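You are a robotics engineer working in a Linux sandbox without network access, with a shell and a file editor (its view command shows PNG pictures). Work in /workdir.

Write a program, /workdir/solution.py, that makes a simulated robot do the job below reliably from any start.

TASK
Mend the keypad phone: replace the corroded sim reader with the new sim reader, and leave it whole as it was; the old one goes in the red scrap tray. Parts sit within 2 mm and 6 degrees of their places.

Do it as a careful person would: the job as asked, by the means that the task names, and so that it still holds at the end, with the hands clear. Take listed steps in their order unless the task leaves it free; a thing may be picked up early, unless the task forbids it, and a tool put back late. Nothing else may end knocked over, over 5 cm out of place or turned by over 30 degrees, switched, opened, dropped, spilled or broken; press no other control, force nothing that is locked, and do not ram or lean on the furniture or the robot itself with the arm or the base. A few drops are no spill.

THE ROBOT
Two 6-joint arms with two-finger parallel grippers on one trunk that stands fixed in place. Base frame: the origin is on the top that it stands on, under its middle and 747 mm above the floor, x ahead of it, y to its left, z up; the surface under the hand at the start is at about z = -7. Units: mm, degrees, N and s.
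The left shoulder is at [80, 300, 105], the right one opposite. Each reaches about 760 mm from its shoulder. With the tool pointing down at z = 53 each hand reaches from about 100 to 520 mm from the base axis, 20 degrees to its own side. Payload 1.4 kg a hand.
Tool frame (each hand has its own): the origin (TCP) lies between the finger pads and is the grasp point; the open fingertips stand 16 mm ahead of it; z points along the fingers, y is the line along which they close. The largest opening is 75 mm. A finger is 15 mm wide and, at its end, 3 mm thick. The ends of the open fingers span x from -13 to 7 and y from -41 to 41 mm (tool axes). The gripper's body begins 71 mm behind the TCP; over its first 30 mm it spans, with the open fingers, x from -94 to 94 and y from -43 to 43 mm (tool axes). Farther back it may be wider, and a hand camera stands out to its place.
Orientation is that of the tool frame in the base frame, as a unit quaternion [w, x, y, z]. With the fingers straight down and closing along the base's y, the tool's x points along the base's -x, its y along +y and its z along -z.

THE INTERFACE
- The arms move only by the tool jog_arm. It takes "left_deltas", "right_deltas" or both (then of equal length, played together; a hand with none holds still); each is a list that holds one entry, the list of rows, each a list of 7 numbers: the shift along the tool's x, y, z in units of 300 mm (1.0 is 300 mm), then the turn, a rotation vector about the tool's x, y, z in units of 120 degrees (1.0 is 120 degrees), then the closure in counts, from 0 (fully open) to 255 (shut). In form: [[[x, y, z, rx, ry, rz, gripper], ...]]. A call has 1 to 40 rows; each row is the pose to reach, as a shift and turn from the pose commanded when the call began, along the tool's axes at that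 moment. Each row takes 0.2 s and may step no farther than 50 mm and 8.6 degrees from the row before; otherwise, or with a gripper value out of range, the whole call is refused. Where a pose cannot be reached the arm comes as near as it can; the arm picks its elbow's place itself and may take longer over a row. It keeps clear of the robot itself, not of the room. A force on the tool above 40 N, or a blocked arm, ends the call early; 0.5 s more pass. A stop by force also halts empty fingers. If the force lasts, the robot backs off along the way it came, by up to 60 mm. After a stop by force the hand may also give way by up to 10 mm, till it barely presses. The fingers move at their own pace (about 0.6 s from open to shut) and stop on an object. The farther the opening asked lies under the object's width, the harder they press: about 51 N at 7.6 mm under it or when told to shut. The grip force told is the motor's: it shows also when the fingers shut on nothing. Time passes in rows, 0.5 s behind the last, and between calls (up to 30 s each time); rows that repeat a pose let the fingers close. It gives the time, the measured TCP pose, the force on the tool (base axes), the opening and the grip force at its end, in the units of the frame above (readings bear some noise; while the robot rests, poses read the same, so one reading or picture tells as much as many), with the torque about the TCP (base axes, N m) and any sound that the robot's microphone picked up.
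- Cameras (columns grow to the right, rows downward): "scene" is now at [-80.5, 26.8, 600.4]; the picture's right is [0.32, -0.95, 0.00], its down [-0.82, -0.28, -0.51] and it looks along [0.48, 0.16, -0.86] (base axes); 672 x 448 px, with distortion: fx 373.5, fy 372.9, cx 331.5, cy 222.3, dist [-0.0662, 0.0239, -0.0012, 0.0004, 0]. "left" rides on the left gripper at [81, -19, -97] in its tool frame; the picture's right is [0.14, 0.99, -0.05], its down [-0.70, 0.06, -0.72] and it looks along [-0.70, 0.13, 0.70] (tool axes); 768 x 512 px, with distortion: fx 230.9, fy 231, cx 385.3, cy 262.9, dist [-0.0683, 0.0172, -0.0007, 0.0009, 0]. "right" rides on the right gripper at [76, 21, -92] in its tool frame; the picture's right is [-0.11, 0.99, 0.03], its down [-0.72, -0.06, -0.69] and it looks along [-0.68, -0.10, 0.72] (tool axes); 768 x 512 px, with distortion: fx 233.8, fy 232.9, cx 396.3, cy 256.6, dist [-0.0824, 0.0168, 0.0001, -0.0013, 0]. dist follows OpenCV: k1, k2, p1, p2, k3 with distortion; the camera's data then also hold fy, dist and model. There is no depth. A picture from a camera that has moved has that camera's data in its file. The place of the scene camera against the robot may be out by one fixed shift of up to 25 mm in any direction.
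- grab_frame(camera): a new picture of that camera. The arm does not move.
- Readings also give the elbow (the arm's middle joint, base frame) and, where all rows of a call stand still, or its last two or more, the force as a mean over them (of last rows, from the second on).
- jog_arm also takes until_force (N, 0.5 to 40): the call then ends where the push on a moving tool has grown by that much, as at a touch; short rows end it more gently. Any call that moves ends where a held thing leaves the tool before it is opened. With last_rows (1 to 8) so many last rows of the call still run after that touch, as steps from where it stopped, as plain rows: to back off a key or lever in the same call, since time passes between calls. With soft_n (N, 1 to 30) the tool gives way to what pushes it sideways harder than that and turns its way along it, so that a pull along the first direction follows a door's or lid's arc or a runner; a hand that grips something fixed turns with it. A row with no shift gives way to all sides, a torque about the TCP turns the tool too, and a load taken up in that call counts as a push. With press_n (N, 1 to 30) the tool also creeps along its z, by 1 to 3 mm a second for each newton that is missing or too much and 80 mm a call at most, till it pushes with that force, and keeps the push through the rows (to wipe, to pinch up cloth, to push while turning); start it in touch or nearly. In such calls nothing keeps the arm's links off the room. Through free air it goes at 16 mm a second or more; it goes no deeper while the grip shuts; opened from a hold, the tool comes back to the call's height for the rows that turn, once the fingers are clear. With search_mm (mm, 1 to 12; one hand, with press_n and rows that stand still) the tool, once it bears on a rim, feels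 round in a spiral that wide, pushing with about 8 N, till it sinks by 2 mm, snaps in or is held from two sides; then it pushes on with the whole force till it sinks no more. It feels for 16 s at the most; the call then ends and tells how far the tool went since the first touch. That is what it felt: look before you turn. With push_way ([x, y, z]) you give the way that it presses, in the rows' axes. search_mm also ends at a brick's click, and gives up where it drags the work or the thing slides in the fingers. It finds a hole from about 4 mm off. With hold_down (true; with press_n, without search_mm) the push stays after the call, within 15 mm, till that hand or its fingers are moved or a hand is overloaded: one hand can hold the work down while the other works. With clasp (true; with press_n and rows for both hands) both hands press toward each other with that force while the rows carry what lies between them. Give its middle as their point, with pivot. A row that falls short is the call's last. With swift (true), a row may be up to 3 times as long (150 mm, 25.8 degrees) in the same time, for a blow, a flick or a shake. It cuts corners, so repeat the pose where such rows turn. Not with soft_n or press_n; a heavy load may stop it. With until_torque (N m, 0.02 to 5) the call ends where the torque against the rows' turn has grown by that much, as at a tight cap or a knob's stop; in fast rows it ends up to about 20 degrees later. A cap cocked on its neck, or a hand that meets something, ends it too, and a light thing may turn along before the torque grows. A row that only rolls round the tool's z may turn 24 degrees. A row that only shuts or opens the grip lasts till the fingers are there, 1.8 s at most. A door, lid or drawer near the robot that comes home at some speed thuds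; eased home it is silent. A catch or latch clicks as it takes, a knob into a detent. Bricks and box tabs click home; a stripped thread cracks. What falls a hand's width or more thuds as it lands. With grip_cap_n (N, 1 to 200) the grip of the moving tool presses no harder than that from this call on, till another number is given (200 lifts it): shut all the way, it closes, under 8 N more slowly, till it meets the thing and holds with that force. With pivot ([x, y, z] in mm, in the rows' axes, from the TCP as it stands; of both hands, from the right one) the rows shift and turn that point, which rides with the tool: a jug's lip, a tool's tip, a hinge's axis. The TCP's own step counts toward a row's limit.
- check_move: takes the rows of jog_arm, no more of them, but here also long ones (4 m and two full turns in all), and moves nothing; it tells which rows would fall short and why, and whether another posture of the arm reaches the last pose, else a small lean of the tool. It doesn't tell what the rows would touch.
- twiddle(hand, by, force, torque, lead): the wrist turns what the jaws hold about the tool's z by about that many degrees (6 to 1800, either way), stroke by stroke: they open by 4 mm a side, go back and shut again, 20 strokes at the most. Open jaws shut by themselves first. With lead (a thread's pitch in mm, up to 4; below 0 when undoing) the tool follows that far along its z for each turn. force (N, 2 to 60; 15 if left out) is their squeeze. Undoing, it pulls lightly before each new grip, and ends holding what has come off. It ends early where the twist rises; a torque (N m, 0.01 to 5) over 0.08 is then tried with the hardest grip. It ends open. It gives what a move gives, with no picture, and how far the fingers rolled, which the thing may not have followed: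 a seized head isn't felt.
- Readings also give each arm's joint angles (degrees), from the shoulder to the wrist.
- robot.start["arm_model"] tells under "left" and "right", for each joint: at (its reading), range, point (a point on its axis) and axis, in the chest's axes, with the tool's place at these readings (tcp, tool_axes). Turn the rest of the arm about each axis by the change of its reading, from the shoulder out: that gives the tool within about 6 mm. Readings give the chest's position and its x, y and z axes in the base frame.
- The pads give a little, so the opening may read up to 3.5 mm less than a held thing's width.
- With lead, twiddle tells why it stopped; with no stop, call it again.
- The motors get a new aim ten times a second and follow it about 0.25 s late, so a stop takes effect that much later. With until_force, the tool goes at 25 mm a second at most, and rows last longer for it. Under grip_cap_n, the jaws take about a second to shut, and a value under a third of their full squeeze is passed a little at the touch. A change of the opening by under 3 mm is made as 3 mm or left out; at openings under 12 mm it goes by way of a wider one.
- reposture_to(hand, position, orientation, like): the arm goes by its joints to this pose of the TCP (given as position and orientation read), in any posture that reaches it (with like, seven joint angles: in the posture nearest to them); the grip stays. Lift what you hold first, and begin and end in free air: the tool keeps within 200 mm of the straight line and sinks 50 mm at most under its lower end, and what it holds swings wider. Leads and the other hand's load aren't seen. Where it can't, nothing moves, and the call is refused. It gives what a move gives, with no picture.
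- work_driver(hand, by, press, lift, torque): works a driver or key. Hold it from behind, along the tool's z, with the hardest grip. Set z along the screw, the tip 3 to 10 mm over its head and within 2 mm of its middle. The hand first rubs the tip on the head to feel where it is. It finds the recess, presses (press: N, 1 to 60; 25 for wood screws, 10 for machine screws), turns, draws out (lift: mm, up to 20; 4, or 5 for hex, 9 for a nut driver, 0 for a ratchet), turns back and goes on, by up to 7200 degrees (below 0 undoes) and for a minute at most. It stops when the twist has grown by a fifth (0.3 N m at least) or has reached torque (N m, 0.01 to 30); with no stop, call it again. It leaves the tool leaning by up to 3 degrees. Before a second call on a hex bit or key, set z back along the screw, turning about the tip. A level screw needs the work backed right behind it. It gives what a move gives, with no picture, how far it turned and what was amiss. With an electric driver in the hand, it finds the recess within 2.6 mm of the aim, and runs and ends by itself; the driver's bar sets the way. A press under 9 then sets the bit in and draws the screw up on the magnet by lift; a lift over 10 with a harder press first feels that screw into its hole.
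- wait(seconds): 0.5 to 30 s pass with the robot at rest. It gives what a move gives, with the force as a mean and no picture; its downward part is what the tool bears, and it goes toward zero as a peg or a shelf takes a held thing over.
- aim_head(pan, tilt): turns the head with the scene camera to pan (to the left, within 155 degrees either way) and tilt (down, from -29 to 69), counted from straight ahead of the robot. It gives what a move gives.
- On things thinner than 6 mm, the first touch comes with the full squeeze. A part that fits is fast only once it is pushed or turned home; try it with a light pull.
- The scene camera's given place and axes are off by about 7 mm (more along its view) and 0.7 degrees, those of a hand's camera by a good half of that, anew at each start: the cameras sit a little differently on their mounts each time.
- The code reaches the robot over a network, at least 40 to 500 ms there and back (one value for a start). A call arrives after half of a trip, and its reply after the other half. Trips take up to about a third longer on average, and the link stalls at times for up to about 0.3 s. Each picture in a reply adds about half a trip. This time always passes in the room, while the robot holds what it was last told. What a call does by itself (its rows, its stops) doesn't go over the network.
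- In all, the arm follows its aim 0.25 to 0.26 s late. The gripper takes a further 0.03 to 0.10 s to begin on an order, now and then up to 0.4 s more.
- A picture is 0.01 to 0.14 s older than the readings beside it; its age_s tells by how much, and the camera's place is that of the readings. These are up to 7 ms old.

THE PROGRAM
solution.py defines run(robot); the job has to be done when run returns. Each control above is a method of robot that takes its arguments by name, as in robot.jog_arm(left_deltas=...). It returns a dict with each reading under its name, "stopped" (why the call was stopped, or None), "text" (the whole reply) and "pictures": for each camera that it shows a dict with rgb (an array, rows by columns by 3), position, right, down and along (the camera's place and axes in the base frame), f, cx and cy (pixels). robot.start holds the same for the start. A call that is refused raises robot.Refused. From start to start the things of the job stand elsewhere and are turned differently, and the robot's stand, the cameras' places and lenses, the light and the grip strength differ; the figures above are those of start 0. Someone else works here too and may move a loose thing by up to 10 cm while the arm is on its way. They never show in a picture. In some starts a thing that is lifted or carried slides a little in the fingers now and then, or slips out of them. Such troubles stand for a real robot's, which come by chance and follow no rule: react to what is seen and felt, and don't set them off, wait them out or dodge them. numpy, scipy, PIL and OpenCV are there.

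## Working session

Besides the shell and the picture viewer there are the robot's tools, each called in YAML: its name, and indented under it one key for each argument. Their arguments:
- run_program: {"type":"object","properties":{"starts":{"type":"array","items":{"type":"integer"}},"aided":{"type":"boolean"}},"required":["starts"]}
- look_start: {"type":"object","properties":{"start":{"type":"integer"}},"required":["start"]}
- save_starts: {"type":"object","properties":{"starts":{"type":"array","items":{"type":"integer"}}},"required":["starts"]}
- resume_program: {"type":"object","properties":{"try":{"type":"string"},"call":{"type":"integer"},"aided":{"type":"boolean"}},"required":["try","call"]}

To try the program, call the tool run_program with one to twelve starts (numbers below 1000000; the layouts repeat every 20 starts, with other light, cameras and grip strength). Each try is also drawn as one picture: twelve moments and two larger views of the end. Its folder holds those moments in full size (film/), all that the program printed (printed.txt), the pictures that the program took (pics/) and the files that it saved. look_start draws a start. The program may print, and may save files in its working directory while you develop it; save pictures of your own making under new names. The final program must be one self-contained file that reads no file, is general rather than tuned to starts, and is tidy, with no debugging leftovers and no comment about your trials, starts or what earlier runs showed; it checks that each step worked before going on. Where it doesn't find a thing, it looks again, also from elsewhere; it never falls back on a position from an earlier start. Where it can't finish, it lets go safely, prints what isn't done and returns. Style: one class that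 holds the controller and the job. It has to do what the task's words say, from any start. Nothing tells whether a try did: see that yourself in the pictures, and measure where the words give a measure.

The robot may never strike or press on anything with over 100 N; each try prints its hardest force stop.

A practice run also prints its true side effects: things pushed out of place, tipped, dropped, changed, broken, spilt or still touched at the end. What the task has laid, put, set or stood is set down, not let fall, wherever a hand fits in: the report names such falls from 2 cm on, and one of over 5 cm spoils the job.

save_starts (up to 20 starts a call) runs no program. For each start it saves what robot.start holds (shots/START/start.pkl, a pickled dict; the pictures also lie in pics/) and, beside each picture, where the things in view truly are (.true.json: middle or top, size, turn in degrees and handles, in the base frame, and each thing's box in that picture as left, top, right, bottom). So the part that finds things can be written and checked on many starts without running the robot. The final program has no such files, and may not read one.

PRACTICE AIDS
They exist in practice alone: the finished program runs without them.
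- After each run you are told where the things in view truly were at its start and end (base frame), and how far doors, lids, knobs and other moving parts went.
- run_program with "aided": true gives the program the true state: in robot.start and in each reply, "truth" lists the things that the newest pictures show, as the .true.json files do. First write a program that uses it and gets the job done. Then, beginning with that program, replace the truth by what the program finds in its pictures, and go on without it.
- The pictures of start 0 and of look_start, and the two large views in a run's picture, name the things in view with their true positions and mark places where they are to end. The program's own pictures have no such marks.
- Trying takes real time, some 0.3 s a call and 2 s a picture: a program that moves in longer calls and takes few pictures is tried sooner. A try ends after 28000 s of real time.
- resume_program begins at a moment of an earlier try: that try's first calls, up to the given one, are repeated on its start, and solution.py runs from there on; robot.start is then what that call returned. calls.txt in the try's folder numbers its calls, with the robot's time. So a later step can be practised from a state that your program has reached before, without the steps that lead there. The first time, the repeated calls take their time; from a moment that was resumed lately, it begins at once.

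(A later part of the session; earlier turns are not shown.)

```bash
cd /workdir && cat src/f_job.py
```

```text
    # ------------------------------------------------------------ handling

    def servo(self, goal, tolerance):
        """Creep and look by turns until the hand is at the pose that goal() gives."""
        for _ in range(4):
            self.settle(goal(), tolerance)
            self.look()
            if norm(self.weights(tolerance) @ gap(self.hand, goal())) < 1.7:
                break
        self.note("servo", gap(goal(), self.hand))  #DEV

    def lies_backward(self, name, place):
        """Whether the wrist's range makes the hand take a part at this place end for end."""
        outward = place[:2, 0] @ unit((place[:3, 3] - self.shoulder)[:2])
        return outward + place[:2, 0] @ self.base[:2, 0] < 0 and (outward < -0.3 or not PARTS[name].snaps)

    def grip_pose(self, name, height):
        """The hand's pose at a part in the chosen stance, with the fingertips this far over its top."""
        place = self.places[name]
        if tilt(place) < 5 or tilt(self.stance) > self.lean + 1:
            place = levelled(place)
        return place @ pose(z=height, rz=180 * self.lies_backward(name, place)) @ self.stance

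    def grip_width(self, name):
        return 2 * (self.body(name).half_y if self.stance[1, 1] > 0.5 else self.body(name).half_x)

    def over(self, goal, height):
        """The pose from which the hand comes to a goal when it sinks by this height."""
        return moved(goal, height * self.arc())

    def hover(self, name, way):
        """Bring the open hand over a part for this way of taking it, leaning no more than its reach needs.
        Gives whether it got there."""
        for lean in (self.lean, self.lean + 2, 16, 28):
            self.stance = leaned(way, lean)
            if lean == self.lean:
                self.set_opening(self.grip_width(name) + 16)
            if self.travel([self.grip_pose(name, 14)]):
                return True
        return False

    def approach(self, name, way=BY_THE_SIDES):
        """Bring the hand over a part and see it there; search for it if it isn't. Gives whether it is in reach."""
        for _ in range(3):
            if not self.hover(name, way):
                return False
            if self.see(name):
                return True
            self.find(name)
        raise RuntimeError(f"the {name} can't be made out")

    def rest_on(self, name, along=0.0):
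        """Rest the nearly shut fingertips on a part, this far from its middle."""
        self.set_opening(4)
        start = self.over(self.grip_pose(name, 0) @ pose(along), 6)
        self.glide(start)
        self.settle(start, (0.9, 0.9, 2, 1.2, 1.2, 3))
        if not self.sink(5, 22):
            self.lift(30)
            raise RuntimeError(f"the top of the {name} is not where it seemed")

    def feel_top(self, name):
        """A part's place, moved along the camera's line of sight to the height at which its top is felt."""
        place = self.places[name]
        sight = (self.hand @ self.mount - place)[:3, 3]
        self.rest_on(name)
        trim = self.trim
        self.trim = trim + (0, 0, TOUCH_GIVE, 0, 0, 0)
        self.look()
        excess = apply(inv(place), self.hand[:3, 3])[2] - self.stance[2, 3]
        self.note("top", name, excess, numbers(inv(place) @ self.hand))  #DEV
        self.trim = trim
        self.lift(max(6, 4 - excess))
        return pose(*sight * excess / sight[2]) @ place

    def gauge_fingers(self, name):
        """Touch a part that sits in its seat, to learn just how far the fingertips are from the camera."""
        excess = np.clip(gap(self.seat(name), self.feel_top(name))[2], -2, 2)
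        self.note("gauge", excess)  #DEV
        self.mount = pose(*self.mount[:3, 3] * excess / self.mount[2, 3]) @ self.mount
        self.look()

    def lost_hold(self):
        return self.held is not None and self.opening < self.grip_width(self.held) - 4

    def held_awkwardly(self):
        """Whether the held part would have to be gripped anew to go into its seat."""
        return (not np.allclose(self.stance, leaned(BY_THE_SIDES, self.lean)) or self.in_hand[0, 0] < 0
                or "upturned" in self.shapes[self.held])

    def check_grip(self):
        if self.lost_hold():
            raise RuntimeError(f"the {self.held} slipped out of the fingers")

    def straddle(self, name, depth):
        """Lower the open fingers beside a part, by sight."""
        self.set_opening(self.grip_width(name) + 11)
        self.servo(lambda: self.grip_pose(name, -depth), AT_DEPTH)

    def straddle_closely(self, name):
        """Lower the barely open fingers beside a part until they rest on what is round it."""
        self.set_opening(self.grip_width(name) + 1.9)
        self.servo(lambda: self.over(self.grip_pose(name, 0), 4), CENTRED)
        self.sink(5, 9)
        self.look()
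        self.note("rails", numbers(inv(self.places[name]) @ self.hand))  #DEV

    def depth_on(self, name):
        """How far the fingertips reach under a part's top."""
        return (inv(self.hand) @ self.grip_pose(name, 0))[2, 3]

    def grasp(self, name, seated):
        """Shut the fingers on a part. Gives whether they got a good hold of it; if not, they end above it."""
        width, depth = self.grip_width(name), PARTS[name].grip_depth
        for left in (2, 1, 0):
            if seated and not PARTS[name].snaps:
                self.straddle_closely(name)
            else:
                self.straddle(name, depth)
            if not seated and self.depth_on(name) < depth / 3:
                self.rise(self.places[name][2, 3] + 6)
                self.straddle_closely(name)
            excess = np.inf
            if seated or self.depth_on(name) > depth / 3:
                self.set_opening(0)
                excess = self.opening + 0.5 - width
            self.note("grip", name, width, depth)  #DEV
            if abs(excess) > 0.6 + width / 25:
                depth -= np.sign(excess)
            elif not left or self.depth_on(name) > LEAST_GRIP_DEPTH:
                return True
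            self.set_opening(width + 11)
            self.rise(self.places[name][2, 3] + 6)
            if not seated and abs(excess) > 3:
                break
        return False

    def lift_off(self, name):
        """Grip the part under the hand and lift it, from its seat or from where it lies. Gives whether
        the fingers got a hold."""
        seated = self.off_seat(name) < 2.5
        if not self.grasp(name, seated):
            return False
        if name == "cover" and self.tray is None:
            self.set_scale(self.opening / COVER_GRIP_WIDTH)
        self.take_hold(name)
        if seated:
            self.pull()
        self.rise(CARRY_HEIGHT + self.overhang())
        self.look()
        return True

    def take(self, name):
        """Feel how the part under the hand lies, and lift it. Gives whether the fingers got a hold."""
        if self.off_seat(name) > 1.5:
            felt = self.feel_top(name)
            underside = felt[2, 3] + self.body(name).foot
            if name == "cover" and underside < -7:
                self.turn_over(name)
                raise RuntimeError(f"the top of the {name} was not where it seemed")
            if "upturned" in self.shapes[name]:
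                self.shapes[name], felt = name, facing_away(felt)
            if gap(self.places[name], felt)[2] > 6:
                return False
            self.places[name] = levelled(felt) if underside < 1.5 else felt
        elif name == "old reader":
            self.gauge_fingers(name)
        return self.lift_off(name)

    def pick(self, name):
        """Take a part by its sides or, if it lies where that fails, by its ends or near one of them."""
        if name == "cover" and abs(self.places[name][2, 1]) > 0.5 and abs(self.places[name][1, 3]) < 55:
            self.push_off(name)
        ways = [BY_THE_SIDES]
        if self.off_seat(name) > 20:
            ways += BY_THE_ENDS if 2 * self.body(name).half_x < FULL_OPENING - 15 else NEAR_AN_END
        if not any(self.approach(name, way) and self.take(name) for way in ways):
            raise RuntimeError(f"the fingers got no hold of the {name}")

    def push_off(self, name):
        """Push a part that leans on the phone's side toward the robot, till it tips off the vice's end."""
        x, y = self.places[name][0, 3] + self.body(name).half_x, np.copysign(39, self.places[name][1, 3])
        start = pose(x + 24, y, 11, ry=-16 - self.lean)
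        self.set_opening(4)
        if not self.travel([raised(start, 50)]):
            raise RuntimeError(f"the far end of the {name} is out of reach")
        self.look()
        for end in (pose(stop, y, 11) for stop in (-88, -72, -56)):
            if self.can_follow([start, end]):
                self.glide(start, end, end @ pose(6, 0, 45))
                self.places[name] = end @ pose(-60)
                break
        self.note("pushed", numbers(start))  #DEV
        self.find(name)

    def turn_over(self, name):
        """Turn a part that lies hollow side up end over end. On the bare table, the hand takes its far
        end, stands it on the other one and draws it down, so that it swivels in a light grip."""
        end = self.body(name).half_x
        length = end + FOR_TURNING[0, 3]
        upright = pose(end, 0, length + 12, ry=-65)
        arc = [pose(end - length * np.sin(angle), 0, length * np.cos(angle) - 6, ry=-lean)
               for angle, lean in ((0.05, 65), (0.35, 62), (0.65, 40), (0.95, 20), (1.2, 8), (1.44, 0))]
        self.shapes[name] = "upturned " + name
        self.places[name] = self.grip_pose(name, 0) @ inv(self.stance)
        if not (self.hover(name, BY_THE_SIDES) and self.see(name) and self.lift_off(name)):
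            return
        self.park(name, [raised(FOR_TURNING, 60), upright, *arc])
        if not (self.approach(name, FOR_TURNING) and self.grasp(name, False)):
            return
        spot = pose(*self.places[name][:2, 3], rz=heading(self.hand))
        self.take_hold(name)
        self.glide(raised(self.hand, 48), spot @ upright)
        self.sink(8, 25)
        self.note("stood", self.look() and "")  #DEV
        self.drive([self.aim] * 3, grip_cap_n=SWIVEL_FORCE)
        self.glide(*(spot @ point for point in arc))
        self.in_hand = pose(FOR_TURNING[0, 3], 0, 7)
        self.note("turned", self.snap() and "")  #DEV
        self.release()
        self.find(name)

    def set_scale(self, scale):
        self.note("scale", self.scale * 100, scale * 100)  #DEV
        self.places = {name: frame(place[:3, :3], place[:3, 3] * scale / self.scale) for name, place in self.places.items()}
        self.scale = scale

    def take_hold(self, name):
        """Note how a part sits between the fingers, which have squared it up."""
        view = self.look()
        held = inv(self.hand) @ self.grip_pose(name, 0)
        x, _, z, _, pitch, _ = numbers(held)
        turned = PARTS[name].snaps and (self.stance @ inv(self.hand) @ self.places[name])[0, 0] < 0
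        self.held = name
        self.grip = self.in_hand = pose(x, 0, z, ry=pitch) @ inv(self.stance) @ pose(rz=180 * turned)
        self.note("hold", numbers(held))  #DEV
        self.see_held(view)

    def pull(self):
        """Pull harder and harder until the held part leaves its seat."""
        rest, height = self.readings, self.hand[2, 3]
        for force in range(3, 38, 3):
            self.drive([rest + self.load(force)] * 2)
            self.check_grip()
            if self.hand[2, 3] > height + 3 + force / 8:
                self.note("pulled", force)  #DEV
                return
        self.drive([self.readings] * 2)
        raise RuntimeError(f"the {self.held} does not come out")

    def press(self, most):
        """Push down harder and harder, up to this force or until a part snaps in, and ease off."""
        rest = self.readings
        for force in range(7, most + 1, 5):
            done = self.drive([rest + self.load(-force)] * 3)
            self.note("press", force)  #DEV
            if self.latched or not done:
                break
        self.drive([self.aim + (self.readings - self.aim) * share for share in (0.4, 0.7, 0.9, 0.9)])

    def release(self):
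        """Open the fingers round the held part and lift them clear."""
        name, self.held = self.held, None
        self.places[name] = levelled(self.hand @ self.in_hand)
        self.set_opening(self.grip_width(name) + 14)
        self.rise(self.places[name][2, 3] + 13)

    # ------------------------------------------------------------ steps

    def bare_spots(self, name):
        """Places for a part on the bare table, from where it can be taken the right way round; the best first."""
        body, room = self.body(name), table_room(self.scene_view())
        outline = [(x, y, 0) for x in np.linspace(-body.half_x, body.half_x, 7) for y in (-body.half_y, 0, body.half_y)]
        fingers = [(x, y * (body.half_y + 12), 0) for x in (0, 25) for y in (-1, 1)]
        spots = level_shifts(300, 10)
        reach = norm((spots - self.shoulder)[:, :2], axis=1)
        cost = norm(spots, axis=1) / 25 + np.maximum(np.abs(reach - 290) - 60, 0) / 8 + np.maximum(spots[:, 0], 0) / 10
        for turn in (0, 30, -30, 60):
            margins = room(spots[:, None] + apply(pose(rz=turn), [(100, 0, 0)] + outline + fingers))
            ahead, margin = margins[:, 0], margins[:, 1:].min(1)
            for k in np.argsort(cost - np.minimum(margin, 25) - np.minimum(ahead, 6))[:400]:
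                if margin[k] > 5 and not self.lies_backward(name, pose(*spots[k], rz=turn + 5)):
                    yield pose(*spots[k], rz=turn)

    def park(self, name, later=()):
        """Lay the held part on a bare piece of the table, chosen while the arm is over the phone.
        The hand must also be able to go through the later poses, counted from that spot."""
        if norm(self.hand[:2, 3]) > 60:
            self.travel([leaned(pose(z=CARRY_HEIGHT + self.overhang()), self.lean)])
        if not self.travel(raised(spot, 8 - self.body(name).foot) @ inv(self.in_hand) for spot in self.bare_spots(name)
                           if not later or self.can_follow([spot @ point for point in later])):
            raise RuntimeError(f"there is no room to lay the {name} down")
        self.look()
        if not self.sink(6, 40):
            raise RuntimeError("the table is not where it seemed")
        self.note("parked", numbers(self.hand @ self.in_hand))  #DEV
        self.release()
        self.confirm(name)

    def spot_tray(self):
        """Find the scrap tray with the head camera."""
        for pan in (0, -35, 35):
            self.robot.aim_head(pan=pan, tilt=62)
            tray = find_tray(self.scene_view())
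            if tray is not None:
                return tray
        raise RuntimeError("the scrap tray was not found")

    def reach_tray(self):
        """Bring the hand over the near half of the tray, such that it can go down from there."""
        spot = self.tray[:2, 3] - 8 * unit(self.tray[:2, 3] - self.shoulder[:2])
        stands = self.leaning((*spot, CARRY_HEIGHT))
        if not self.travel(stand for stand in stands if self.joints_for(raised(stand, -30)) is not None):
            raise RuntimeError("the scrap tray is out of reach")

    def scrapped(self, name):
        """Whether this is the old reader and it was last seen in the tray."""
        return name == "old reader" and self.tray is not None and norm((self.places[name] - self.tray)[:2, 3]) < 48

    def scrap(self, name):
        """Lay the held part in the red tray."""
        self.tray = self.spot_tray()
        for _ in range(3):
            self.reach_tray()
            seen = find_tray(self.look())
            self.note("tray", numbers(self.tray), None if seen is None else numbers(seen))  #DEV
            self.tray = self.spot_tray() if seen is None else seen
            if norm((self.tray - self.hand)[:2, 3]) < 22:
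                break
        else:
            raise RuntimeError("the scrap tray is not where it seemed")
        self.glide(raised(self.hand, -28))
        if not self.sink(8, 25):
            raise RuntimeError("the scrap tray's floor was not felt")
        self.note("scrapped")  #DEV
        self.release()
        self.rise(CARRY_HEIGHT + 25)
        self.confirm(name)
        if not self.scrapped(name):
            raise RuntimeError(f"the {name} does not lie in the tray")

    def lower_into_seat(self, name):
        """Line the held part up over its seat and let it sink in; try again if it lands on the rim."""
        seat, part = self.seat(name), PARTS[name]
        angle = min(30 / self.body(name).half_x, 1.2)

        def entry(height):
            return self.over(raised(seat, height) @ inv(self.in_hand), 3)

        if not self.travel([raised(entry(part.pocket), 4)]):
            self.park(name)
            raise RuntimeError("the phone is out of reach with this grip")
        self.look()
        for left in (2, 1, 0):
            if part.pocket > 3:
                self.servo(lambda: entry(part.pocket), ROUGH)
                self.glide(entry(3))
            self.servo(lambda: entry(min(part.pocket, 3)), (0.3, 0.3, 1.2, 1.5 * angle, 1.3 * angle, angle))
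            self.note("entry", name, gap(seat, self.places[name]))  #DEV
            self.sink(4, 10)
            self.look()
            self.note("sunk", name, gap(seat, self.places[name]))  #DEV
            if gap(seat, self.places[name])[2] < part.rest or not left:
                return
            self.lift(5)

    def press_home(self, name):
        """Press on the middle of a part, and then near its ends, unless it has snapped in."""
        for along in (0, -0.6, 0.6):
            if not self.latched:
                self.rest_on(name, along * self.body(name).half_x)
                self.press(32)
                self.rise(self.places[name][2, 3] + 10)

    def fit(self, name):
        """Set the held part into its seat, press it home and check that it sits there."""
        part, self.latched = PARTS[name], False
        self.lower_into_seat(name)
        self.press(32 if part.snaps else 7)
        self.look()
        self.note("pressed", name, self.latched, gap(self.seat(name), self.places[name]))  #DEV
        self.release()
        if self.approach(name) and self.off_seat(name) < 5:
            if part.snaps:
                self.press_home(name)
            else:
                self.places[name] = self.feel_top(name)
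        self.note("fitted", name, self.latched, self.off_seat(name), gap(self.seat(name), self.places[name]))  #DEV
        if not self.latched and (part.snaps or self.off_seat(name) > 1.4):
            raise RuntimeError(f"the {name} does not sit in its seat")

    def prepare(self):
        """Move the right arm out of the way, draw the left one in, get to know the phone, and settle
        how far the hand must lean to work on it with some reach to spare."""
        self.jog("right", self.read_hand("right"), [pose(260, -420, 110)], 0)
        self.glide(pose(self.shoulder[0] + 215, self.hand[1, 3], 100))
        self.feel_slack()
        self.find_phone()
        self.calibrate()
        while self.lean < 12 and self.joints_for(pose(z=CARRY_HEIGHT + 6, ry=3 - self.lean)) is None:
            self.lean += 1
        self.note("lean", self.lean)  #DEV
        self.places = {name: self.seat(name) for name in ("cover", "battery", "old reader")}

    def shift(self, name, put):
        """Take a part and put it somewhere, starting afresh when something goes wrong."""
        for left in range(6, -1, -1):
            try:
                if name not in self.places:
                    self.find(name)
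                    if self.scrapped(name):
                        return
                if self.held is None:
                    self.pick(name)
                if self.held_awkwardly():
                    self.park(name)
                    raise RuntimeError(f"the {name} lay awkwardly and was first laid on the bare table")
                put(name)
                return
            except (RuntimeError, self.robot.Refused) as trouble:
                self.note("TROUBLE", name, trouble)  #DEV
                self.recover()
                if not left:
                    raise
                print(f"Trying the {name} again: {trouble}.")

    def recover(self):
        """Let the fingers come to rest; if they turn out to be empty, the part is lost near them."""
        self.drive([self.readings] * 4)
        if self.lost_hold():
            self.places[self.held] = self.hand
            self.forget(self.held)
            self.held = None

    def withdraw(self):
        """Lay down whatever is still held, on the bare table or else right below, and take the hand well clear."""
        with suppress(RuntimeError, self.robot.Refused):
            if self.held:
                self.park(self.held)
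        with suppress(RuntimeError, self.robot.Refused):
            if self.held:
                self.sink(2, 70)
                self.release()
            self.rise(110)

    def run(self):
        steps = [("cover", self.park, "take the cover off"), ("battery", self.park, "take the battery out"),
                 ("old reader", self.scrap, "scrap the old reader"), ("new reader", self.fit, "fit the new reader"),
                 ("battery", self.fit, "put the battery back"), ("cover", self.fit, "put the cover back")]
        try:
            self.prepare()
            while steps:
                self.shift(*steps[0][:2])
                steps.pop(0)
            print("The phone is mended.")
        except (RuntimeError, self.robot.Refused) as trouble:
            print(f"Stopped: {trouble}. Not done: {', '.join(words for _, _, words in steps)}.")
        self.withdraw()


def run(robot):
    PhoneRepair(robot).run()
```

```bash
cd /workdir && cat src/a_geom.py src/b_shapes.py src/d_arm.py
```

```text
"""Replace the corroded sim reader of a keypad phone.

One arm takes off the cover and the battery, lays the old reader in the scrap tray, and fits the new
reader, the battery and the cover. Outlines of the parts are fitted to the hand camera's pictures to
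steer the fingers and to check each step. Units: mm, degrees, N. Poses are 4 x 4 matrices.
"""
import re
from collections import namedtuple
from contextlib import suppress
from itertools import product
from types import SimpleNamespace

import cv2
import numpy as np
from scipy.ndimage import gaussian_filter1d
from scipy.optimize import least_squares
from scipy.spatial.transform import Rotation

inv, norm = np.linalg.inv, np.linalg.norm


# ---------------------------------------------------------------- geometry

def frame(axes, origin):
    matrix = np.eye(4)
    matrix[:3, :3], matrix[:3, 3] = axes, origin
    return matrix


def pose(x=0.0, y=0.0, z=0.0, rx=0.0, ry=0.0, rz=0.0):
    """The pose with this shift and rotation vector."""
    return frame(cv2.Rodrigues(np.radians([rx, ry, rz]))[0], (x, y, z))


def numbers(matrix):
    """The shift and rotation vector of a pose."""
    return np.r_[matrix[:3, 3], Rotation.from_matrix(matrix[:3, :3]).as_rotvec(degrees=True)]


def gap(start, goal):
    """The shift and turn from one pose to another, in the outer frame's axes."""
    return numbers(frame(goal[:3, :3] @ start[:3, :3].T, goal[:3, 3] - start[:3, 3]))


def moved(matrix, step):
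    """A pose shifted and turned about its own origin, in the outer frame's axes."""
    return frame(pose(*step)[:3, :3] @ matrix[:3, :3], matrix[:3, 3] + step[:3])


def raised(matrix, height):
    return pose(z=height) @ matrix


def apply(matrix, points):
    return np.asarray(points, float) @ matrix[:3, :3].T + matrix[:3, 3]


def heading(matrix):
    return np.degrees(np.arctan2(matrix[1, 0], matrix[0, 0]))


def facing_away(matrix):
    """A pose, turned end for end if its x points backward."""
    return matrix @ pose(rz=180 * (matrix[0, 0] < -0.5))


def levelled(matrix):
    return pose(*matrix[:3, 3], rz=heading(matrix))


def leaned(matrix, lean):
    """A pose of the hand, leaning back by this angle on the corners of its fingertips."""
    return matrix @ pose(z=lean / 10, ry=-lean)


def tilt(matrix):
    return np.degrees(np.arccos(np.clip(matrix[2, 2], -1, 1)))


def unit(vectors):
    return vectors / (norm(vectors, axis=-1, keepdims=True) + 1e-12)


def span(reach, step):
    """Steps from -reach to reach, zero among them."""
    count = int(np.ceil(reach / step))
    return np.arange(-count, count + 1) * float(step)


# ---------------------------------------------------------------- shapes

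# A shape is a list of upright slabs with rounded corners: middle, half length, half width, corner
# radius, foot, top, and the shade that sets it off from what is round it (None: it only hides
# others; "brow": the light top against its own side). x runs along the phone toward its lens.
# Sizes are nominal; their scale is measured.
Slab = namedtuple("Slab", "x y half_x half_y radius foot top shade")


def patch(x, y, half_x, half_y, z, shade):
    return Slab(x, y, half_x, half_y, 0.2, z, z, shade)


def disc(x, y, radius, z, shade):
    return Slab(x, y, radius, radius, radius, z, z, shade)


def contacts(x, z, pitch_x, pitch_y, half_x, half_y):
    return [patch(x + a * pitch_x, b * pitch_y, half_x, half_y, z, "gold") for a in (-0.5, 0.5) for b in (-1, 0, 1)]


def shell(z):
    return [Slab(0, 0, 55.2, 24.25, 9, z - 12.4, z - 0.8, "teal"), Slab(0, 0, 55.2, 24.25, 9, z - 0.7, z - 0.7, "brow"),
            Slab(0, 0, 54.1, 23.15, 8, z, z, "brow")]


# The phone's origin is on the table under its middle. A part's origin is the middle of its top,
# and its first slab is its body.
VICE = [Slab(0, 0, 85.1, 33.8, 6, 0, 7.65, "dark"), Slab(0, 0, 7.9, 47.5, 2, 0, 1.8, "dark"),
        Slab(0, 0, 66, 16, 1, 8, 24.5, None), Slab(-74, 0, 11, 6, 1, 10, 23, None)]
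SHAPES = {
    "closed phone": [*VICE, Slab(0, 0, 53, 22, 9, 8, 26, None), *shell(38.6)],
    "phone": [*VICE, Slab(0, 0, 55, 24, 9, 8, 26.2, None), Slab(34, 0, 16, 20, 4, 26, 35.5, None),
              Slab(-46, 0, 5, 19, 4, 26, 35.5, None), patch(-62.2, 0, 4.8, 15.8, 24.6, "light"),
              *(disc(0, y, 3.6, 3.6, "light") for y in (-39.8, 39.8)),
              *(disc(x, y, 1.35, 36.7, "light") for x in (-46.95, 21.4, 44.6) for y in (-15.5, 15.5)),
              disc(42.7, 0, 4.3, 36.75, "light"), disc(42.7, 0, 2.35, 36.8, "dark"),
              disc(27.2, 0, 7.2, 36.7, "light"), *contacts(-13.5, 27.5, 5.8, 4.84, 1.5, 1.0)],
    "cover": [*shell(0), disc(42.9, 0, 4.35, -0.1, "dark")],
    "upturned cover": [Slab(0, 0, 55.2, 24.25, 9, -11.9, 0, "teal")],
    "battery": [Slab(0, 0, 25.55, 16.3, 0.6, -4.7, 0, "pale"), patch(0, 0, 25.45, 16.2, 0, "brow"),
                patch(21.3, 0, 4.05, 15.8, 0.2, "blue")],
    "old reader": [Slab(0, 0, 8, 9.5, 0.3, -3.7, 0, None), patch(0, 0, 7.6, 9.1, 0.2, "pale")],
    "fallen old reader": [Slab(0, 0, 8, 9.5, 0.3, -3.7, 0, "teal")],
    "new reader": [Slab(0, 0, 8, 9.5, 0.3, -3.7, 0, None), patch(0, 0, 7.6, 9.05, 0, "pale"),
                   *contacts(0, 0.1, 6.1, 4.35, 1.9, 1.18)],
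}

# For each shape of a part, the share of its edges that must show, and the least and the greatest
# share of its top that is green.
LOOKS = {"cover": (0.62, 0.4, 1), "upturned cover": (0.78, 0.4, 1), "battery": (0.64, 0, 0.45),
         "old reader": (0.86, 0.3, 0.85), "fallen old reader": (0.72, 0.3, 1), "new reader": (0.74, 0, 0.1)}

# Where a part sits in the phone; how deep the fingers take it; how far it sinks from the rim of its
# seat; how high over its seat it may rest till it is pressed; whether it snaps in (those that don't
# are the same end for end).
Part = namedtuple("Part", "seat_x seat_z grip_depth pocket rest snaps")
PARTS = {
    "cover": Part(0, 38.6, 10.3, 10.5, 3, True),
    "battery": Part(-13.3, 36.65, 4, 3, 2.5, True),
    "old reader": Part(-13.5, 31.1, 2.6, 1.7, 1.1, False),
    "new reader": Part(-13.5, 31.1, 2.45, 1.7, 1.1, False),
}
COVER_GRIP_WIDTH = 48.15

# Ways to take a part, as the hand's pose in its frame. With the hand's lean, a way makes a stance.
BY_THE_SIDES = pose()
BY_THE_ENDS = [pose(rz=turn) @ pose(-back) for back in (3, 9) for turn in (90, -90)]
NEAR_AN_END = [pose(-40), pose(40)]
FOR_TURNING = pose(38, 0, 3, ry=25)

# The hand's frame: origin between the fingertips, x away from its camera, z up along the fingers.
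TOOL_TO_HAND = pose(z=16, ry=180)
# Cross sections of a finger: height, least x, greatest x, thickness.
FINGER = [(0, -6.2, 5.2, 2.9), (20, -6.4, 23, 6.3), (45, -7, 55, 20), (76, -7, 75, 40)]
FULL_OPENING = 75.0
GRIP_FORCE = 30
SWIVEL_FORCE = 6
LEAST_GRIP_DEPTH = 1.8
CARRY_HEIGHT = 46
TOUCH_GIVE = 0.55
# The leaflet stands behind the phone; unless a part lies there, the hand stays short of this x.
LEAFLET_LIMIT = 20
# Tolerances of the hand's pose, in x, y, z and about them.
ROUGH = (0.9, 0.9, 1.0, 1.2, 1.2, 1.2)
AT_DEPTH = (1.0, 1.0, 0.45, 1.0, 1.2, 1.5)
CENTRED = (0.8, 0.3, 1.5, 1.0, 1.5, 1.0)
JOINTS = [0, 1, 3, 4, 5, 6]
SHOULDER, ELBOW = np.eye(6)[1:3]
JOINT_FRICTION = np.array([0.5, 0.45, 0.95, 0.55, 0.65, 0.6])
JOINT_BACKLASH = np.array([0.18, 0.04, 0.04, 0.08, 0.04, 0.06])
JOINT_SCATTER = np.array([0.12, 0.14, 0.18, 0.11, 0.09, 0.13])
JOINT_STIFFNESS = np.array([80.0, 80.0, 80.0, 40.0, 15.0, 15.0])


def slab_distance(slab, points):
    """Signed distance from a slab's outline, seen from above."""
    corner = (np.abs(points[..., :2] - (slab.x, slab.y))
              - (slab.half_x - slab.radius, slab.half_y - slab.radius))
    return norm(np.maximum(corner, 0), axis=-1) + np.minimum(corner.max(-1), 0) - slab.radius


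def slab_outline(slab, eye):
    """Points of a slab's silhouette as seen from the eye, and their outward normals."""
    core = np.array([slab.half_x, slab.half_y]) - slab.radius
    spacing = np.clip(np.sqrt(slab.half_x * slab.half_y) / 9, 0.9, 3.0)

    def shares(length):
        count = int(round(length / spacing))
        return (np.arange(count) + 0.5) / max(count, 1)

    rim = [((2 * t - 1, s), (0, s)) for s in (-1, 1) for t in shares(2 * core[0])]
    rim += [((s, 2 * t - 1), (s, 0)) for s in (-1, 1) for t in shares(2 * core[1])]
    rim += [((sx, sy), (sx * np.cos(a), sy * np.sin(a))) for sx, sy in product((-1, 1), repeat=2)
            for a in shares(slab.radius * np.pi / 2) * np.pi / 2]
    places, normals = np.array(rim, float).transpose(1, 0, 2)
    points = (slab.x, slab.y) + places * core + slab.radius * normals
    facing = ((eye[:2] - points) * normals).sum(1)
    shown = (facing > 0.12 * eye[2]) | (slab.shade != "brow")
    return (np.c_[points, np.where(facing > 0, slab.foot, slab.top)][shown],
            np.c_[normals, np.zeros(len(normals))][shown])


def hidden_by(slab, points, eye, margin):
    """Which points the slab hides from the eye."""
    heights = np.linspace(slab.foot, slab.top, 4)[:, None]
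    share = (heights - points[:, 2]) / (eye[2] - points[:, 2])
    crossings = points + (eye - points) * share[..., None]
    return ((share > 1e-3) & (slab_distance(slab, crossings) < margin)).any(0)


def finger_corners(opening, side, sections):
    return np.array([(x, side * (opening / 2 + y), z)
                     for z, back, front, thick in sections for x in (back, front) for y in (0, thick)])


# ---------------------------------------------------------------- the job

class PhoneRepair:
    """The left arm's controller, what is known of the bench, and the steps of the repair.

    Places are kept in the phone's frame. A step that goes wrong raises RuntimeError.
    """

    def __init__(self, robot):
        self.robot = robot
        self.reply = robot.start
        self.base = np.eye(4)
        self.scene_base = np.eye(4)
        self.offsets = np.zeros(6)
        self.trim = np.zeros(6)
        self.scale = 1.0
        self.places = {}
        self.shapes = {name: name for name in SHAPES}
        self.last_seen = {}
        self.tray = None
        self.held = None
        self.lean = 0
        self.stance = BY_THE_SIDES
        self.grip = np.eye(4)
        self.in_hand = np.eye(4)
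        self.latched = False
        self.closure = 0.0
        self.friction = JOINT_FRICTION
        self.boost = np.zeros((3, 6))
        self.play = np.zeros(6)
        self.readings = self.read_joints()
        self.aim = self.readings.copy()
        self.in_step = True
        self.mount = inv(self.read_hand("left")) @ make_view(robot.start["pictures"]["left"]).camera

    # ------------------------------------------------------------ kinematics

    def read_hand(self, side):
        w, x, y, z = self.reply[side + "_orientation"]
        return frame(Rotation.from_quat([x, y, z, w]).as_matrix(), self.reply[side + "_position"]) @ TOOL_TO_HAND

    def read_joints(self):
        """The joint readings, sharpened by the finer reading of the tool's position."""
        joints = np.array(self.reply["left_joint angles"])[JOINTS]
        hand, jacobian = self.forward(joints)
        miss = self.read_hand("left")[:3, 3] - hand[:3, 3]
        return joints + jacobian[:3].T @ np.linalg.solve(jacobian[:3] @ jacobian[:3].T + 3 * np.eye(3), miss)

    def forward(self, joints):
        """The hand's pose in the base frame at these angles, and its change for a degree of each joint."""
        model = self.robot.start["arm_model"]["left"]
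        chain = frame(np.array(self.robot.start["chest axes"]).T, self.robot.start["chest position"])
        axes, points = [], []
        for index, angle in zip(JOINTS, joints):
            axis, point = unit(np.array(model["axis"][index])), np.array(model["point"][index])
            axes.append(chain[:3, :3] @ axis)
            points.append(apply(chain, point))
            turn = cv2.Rodrigues(axis * np.radians(angle - model["at"][index]))[0]
            chain = chain @ frame(turn, point - turn @ point)
        left, _, right = np.linalg.svd(np.array(model["tool_axes"]).T)
        hand = chain @ frame(left @ right, model["tcp"]) @ TOOL_TO_HAND
        return hand, np.c_[np.radians(np.cross(axes, hand[:3, 3] - points)), axes].T

    def hand_at(self, joints):
        """Where the hand truly is at these angles, as far as the pictures have told."""
        return moved(self.base @ self.forward(joints + self.offsets)[0], self.trim)

    def jacobian(self, joints):
        return np.kron(np.eye(2), self.base[:3, :3]) @ self.forward(joints + self.offsets)[1]

    def joints_for(self, goal, joints=None):
        """Joint angles, clear of their ends, that put the hand at a pose; None if there are none."""
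        ends = np.array(self.robot.start["arm_model"]["left"]["range"])[JOINTS] + (3.5, -3.5)
        ends[2, 0] += 15
        joints = self.joints if joints is None else joints
        weights = np.array([1, 1, 1, 3, 3, 3])
        for _ in range(40):
            miss, jacobian = gap(self.hand_at(joints), goal) * weights, self.jacobian(joints) * weights[:, None]
            step = np.linalg.solve(jacobian.T @ jacobian + 0.01 * np.eye(6), jacobian.T @ miss)
            last, joints = joints, np.clip(joints + step / max(1, np.abs(step).max() / 15), *ends.T)
            if np.abs(joints - last).max() < 0.002:
                break
        return joints if norm(miss) < 0.1 else None

    @property
    def joints(self):
        return self.readings + self.play

    @property
    def hand(self):
        return self.hand_at(self.joints)

    @property
    def opening(self):
        return self.reply["left_gripper_width"]

    @property
    def shoulder(self):
        point = self.robot.start["arm_model"]["left"]["point"][0]
        return apply(self.base, np.add(self.robot.start["chest position"], point))

    # ------------------------------------------------------------ motion

    @staticmethod
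    def deltas(start, poses, closure):
        """Rows for the robot that lead from one hand pose through others."""
        steps = (numbers(TOOL_TO_HAND @ inv(start) @ goal @ inv(TOOL_TO_HAND)) for goal in poses)
        return [[[*(step / np.repeat([300, 120], 3)).tolist(), float(closure)] for step in steps]]

    def jog(self, side, start, path, closure, **options):
        """Send a path of hand poses in the base frame. Gives whether it was followed to its end."""
        rows, last = [], start
        for goal in path:
            step = gap(last, goal)
            count = int(max(norm(step[:3]) / 40, norm(step[3:]) / 8)) + 1
            rows += [moved(last, step * (k + 1) / count) for k in range(count)]
            last = goal
        for first in range(0, len(rows), 40):
            batch = rows[first:first + 40]
            self.reply = self.robot.jog_arm(**{side + "_deltas": self.deltas(start, batch, closure)}, **options)
            for sound in re.findall(r"\b(snap|pop)\b", self.reply["text"]):
                self.latched = sound == "snap"
            if self.reply["stopped"] or "out of reach" in self.reply["text"]:
                return False
            start = batch[-1]
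        return True

    def drive(self, aims, **options):
        """Command the left arm through these joint angles. Gives whether the command got to their end."""
        path = [self.forward(aim)[0] for aim in aims]
        done = self.jog("left", self.forward(self.aim)[0], path, self.closure, **options)
        before, self.readings = self.readings, self.read_joints()
        self.play = np.clip(self.play + before - self.readings, -JOINT_BACKLASH, JOINT_BACKLASH)
        self.aim = aims[-1] if done else self.readings
        self.in_step = self.in_step and done
        return done

    def slack(self, joints):
        """How far each joint trails its command. The shoulder's friction grows with the arm's reach."""
        return self.friction + SHOULDER * norm((self.hand_at(joints)[:3, 3] - self.shoulder)[:2]) / 500

    def feel_slack(self):
        """Rock the joints in free air to learn how far they trail the command, and where that lies."""
        middle, slack, lags = self.aim, self.slack(self.joints), []
        swing = np.array([1, 1, -1, -1, 1, 1]) * (slack + 1.2)
        for sign in (1, -1, 1, -1):
            if not self.drive([middle + sign * swing * share for share in (0.3, 0.55, 0.75, 0.9, 1, 1, 1)]):
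                return
            lags.append(self.aim - self.readings)
        self.friction = self.friction + np.abs(lags[0] - lags[1] + lags[2] - lags[3]) / 4 - slack
        self.aim = self.aim - np.mean(lags, axis=0)
        self.in_step = True
        self.note("slack", self.friction, np.mean(lags, axis=0))  #DEV

    def lead(self, joints, way):
        """The command that brings the joints to these angles, each turning its way or left at ease."""
        return joints + way * (self.slack(joints) + JOINT_BACKLASH) - self.play * (1 - np.abs(way))

    def load(self, force):
        """The lead of the command that makes a blocked hand push upward with this force. The shoulder
        drives; the other joints only hold against it."""
        lead = np.degrees(np.degrees(self.jacobian(self.joints)[2]) * force / 1000 / JOINT_STIFFNESS)
        return np.sign(lead) * np.maximum(np.abs(lead) + self.slack(self.joints) * (1.4 * SHOULDER - 0.4), 0)

    def step_joints(self, change):
        """Turn some of the joints by small angles, and learn from how far they get. The shoulder and
        the elbow stick, so they take a run-up from above."""
        goal = self.joints + change
        run_up = (SHOULDER + ELBOW) * (change != 0) * (np.abs(change) < 0.55) * (0.9 - change)
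        aims = [self.lead(self.joints - run_up, -np.sign(run_up))] * 3 if run_up.any() else []
        way = np.sign(change + run_up).astype(int)
        aim, boost = self.lead(goal, way), self.boost[way, range(6)]
        aims += [aim + way * boost - (change + run_up) * share for share in (0.5, 0, 0, 0)]
        if self.drive(aims + [aim - way * self.slack(goal)] * 2):
            self.boost[way, range(6)] = np.clip(boost + 0.6 * way * (goal - self.joints), -0.6, 0.6)

    def settle(self, goal, tolerance, tries=6):
        """Creep to a nearby pose, each time with those joints whose scatter costs least."""
        for left in range(tries, 0, -1):
            weights = self.weights(tolerance)
            miss, jacobian = weights @ gap(self.hand, goal), weights @ self.jacobian(self.joints)
            if norm(miss) < 1.2:
                return
            options = []
            for used in list(product((0, 1), repeat=6))[1:]:
                change = np.linalg.lstsq(jacobian * used, miss, rcond=1e-6)[0] * used
                scatter = np.sum((jacobian * used * JOINT_SCATTER) ** 2)
                options.append((np.sum((jacobian @ change - miss) ** 2) + scatter / left, change))
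            self.step_joints(min(options, key=lambda option: option[0])[1])

    def arc(self):
        """The hand's move for each millimetre that the shoulder alone raises it."""
        column = self.jacobian(self.joints)[:, 1]
        return column / column[2]

    def weights(self, tolerance):
        """Weighs a miss of the hand; along the shoulder's arc it counts as a miss in height only."""
        shear = np.eye(6)
        shear[:2, 2] = -self.arc()[:2]
        return shear / np.array(tolerance)[:, None]

    def lift(self, height):
        """Raise the hand by the shoulder alone."""
        self.step_joints(SHOULDER * height / self.jacobian(self.joints)[2, 1])

    def sink(self, expected, most):
        """Lower the hand by the shoulder alone, which keeps it on a known arc, until it rests lightly
        on something. Gives whether it does."""
        start, height = self.joints, self.hand[2, 3]
        rate = -self.jacobian(start)[2, 1]
        turned, stall = 0.0, 0.3 + rate / 10
        for turn in np.arange(expected / rate + stall / 2, most / rate + 1.5 * stall, 0.55 * stall):
            ramp = np.linspace(turned, turn, int((turn - turned) * rate / 2.5) + 2)[1:]
            if not self.drive([self.lead(start + SHOULDER * angle, SHOULDER) for angle in (*ramp, turn, turn)]):
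                raise RuntimeError(self.reply["stopped"] or "the arm fell short of a pose")
            if turn - (height - self.hand[2, 3]) / rate > stall:
                return True
            turned = turn
        return False

    def glide(self, *goals):
        """Move in straight lines through poses."""
        aims, last, joints = [], self.hand, self.joints
        for goal in goals:
            step = gap(last, goal)
            count = int(max(norm(step[:3]) / 22, norm(step[3:]) / 5.5)) + 1
            for share in np.r_[np.arange(count) + 0.4, count - 0.2, count] / count:
                ahead = self.joints_for(moved(last, step * share), joints)
                if ahead is None:
                    raise RuntimeError("a pose is out of the arm's reach")
                way = np.clip((ahead - joints) / 0.03, -1, 1)
                aims.append(self.lead(ahead, way))
                joints = ahead
            last = goal
        self.boost[:, 1:3] = 0
        if not self.drive(aims + [aims[-1]] * 2 + [aims[-1] - way * self.slack(joints)]):
            raise RuntimeError(self.reply["stopped"] or "the arm fell short of a pose")

    def route(self, goal, detour):
        """Waypoints that rise, cross over, bowed away from the trunk by this detour, and come down to
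        a pose; None if the arm can't follow them."""
        start, clear = self.hand, CARRY_HEIGHT + self.overhang()
        up, over = (raised(end, max(clear - end[2, 3], 0)) for end in (start, goal))
        there = self.joints_for(over)
        if there is None:
            return None
        middle = (up[:3, 3] + over[:3, 3]) / 2 + detour * self.base[:3, 0]
        outward = (middle - self.shoulder)[:2]
        way = [up, over, goal]
        if norm(gap(up, over)) > 60:
            middle += (*unit(outward) * max(180 - norm(outward), 0), 0 if self.held else 20)
            way.insert(1, frame(self.hand_at((self.joints + there) / 2)[:3, :3], middle))
        way = [point for last, point in zip([start] + way, way) if norm(gap(last, point)) > 1e-6] or [goal]
        return way if (not detour or middle[0] < LEAFLET_LIMIT) and self.can_follow(way) else None

    def can_follow(self, way):
        """Whether the straight lines through these poses are in reach and clear of the robot itself."""
        path, joints = [], self.joints
        for last, point in zip([self.hand] + way, way):
            step = gap(last, point)
            count = min(int(norm(step[:3]) / 35) + 1, 10)
            for k in range(count):
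                joints = self.joints_for(moved(last, step * (k + 1) / count), joints)
                if joints is None:
                    return False
                path.append(self.forward(joints)[0])
        rows = self.deltas(self.forward(self.aim)[0], path, self.closure)
        return "every row is in reach" in self.robot.check_move(left_deltas=rows)["text"]

    def travel(self, goals):
        """Go, over everything on the table, to the first of these poses that the arm can reach."""
        if not self.in_step:
            self.rise(CARRY_HEIGHT + 12)
            self.glide(pose(*np.clip(-self.hand[:2, 3], -25, 25)) @ self.hand)
            self.feel_slack()
        for goal in goals:
            way = self.route(goal, 0) or self.route(goal, 80)
            if way:
                self.glide(*way)
                return True
        return False

    def rise(self, height):
        """Lift the hand to this height, by the shoulder alone if it can't go straight up."""
        lift = height - self.hand[2, 3]
        if lift > 1.5 and self.joints_for(raised(self.hand, lift)) is not None:
            self.glide(raised(self.hand, lift))
        elif lift > 1.5:
            self.lift(lift)

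    def set_opening(self, opening):
        """Open or shut the fingers while the joints are at ease."""
        self.closure = np.clip(255 * (1 - opening / FULL_OPENING), 0, 255)
        self.drive([self.readings] * 4, grip_cap_n=GRIP_FORCE)
```

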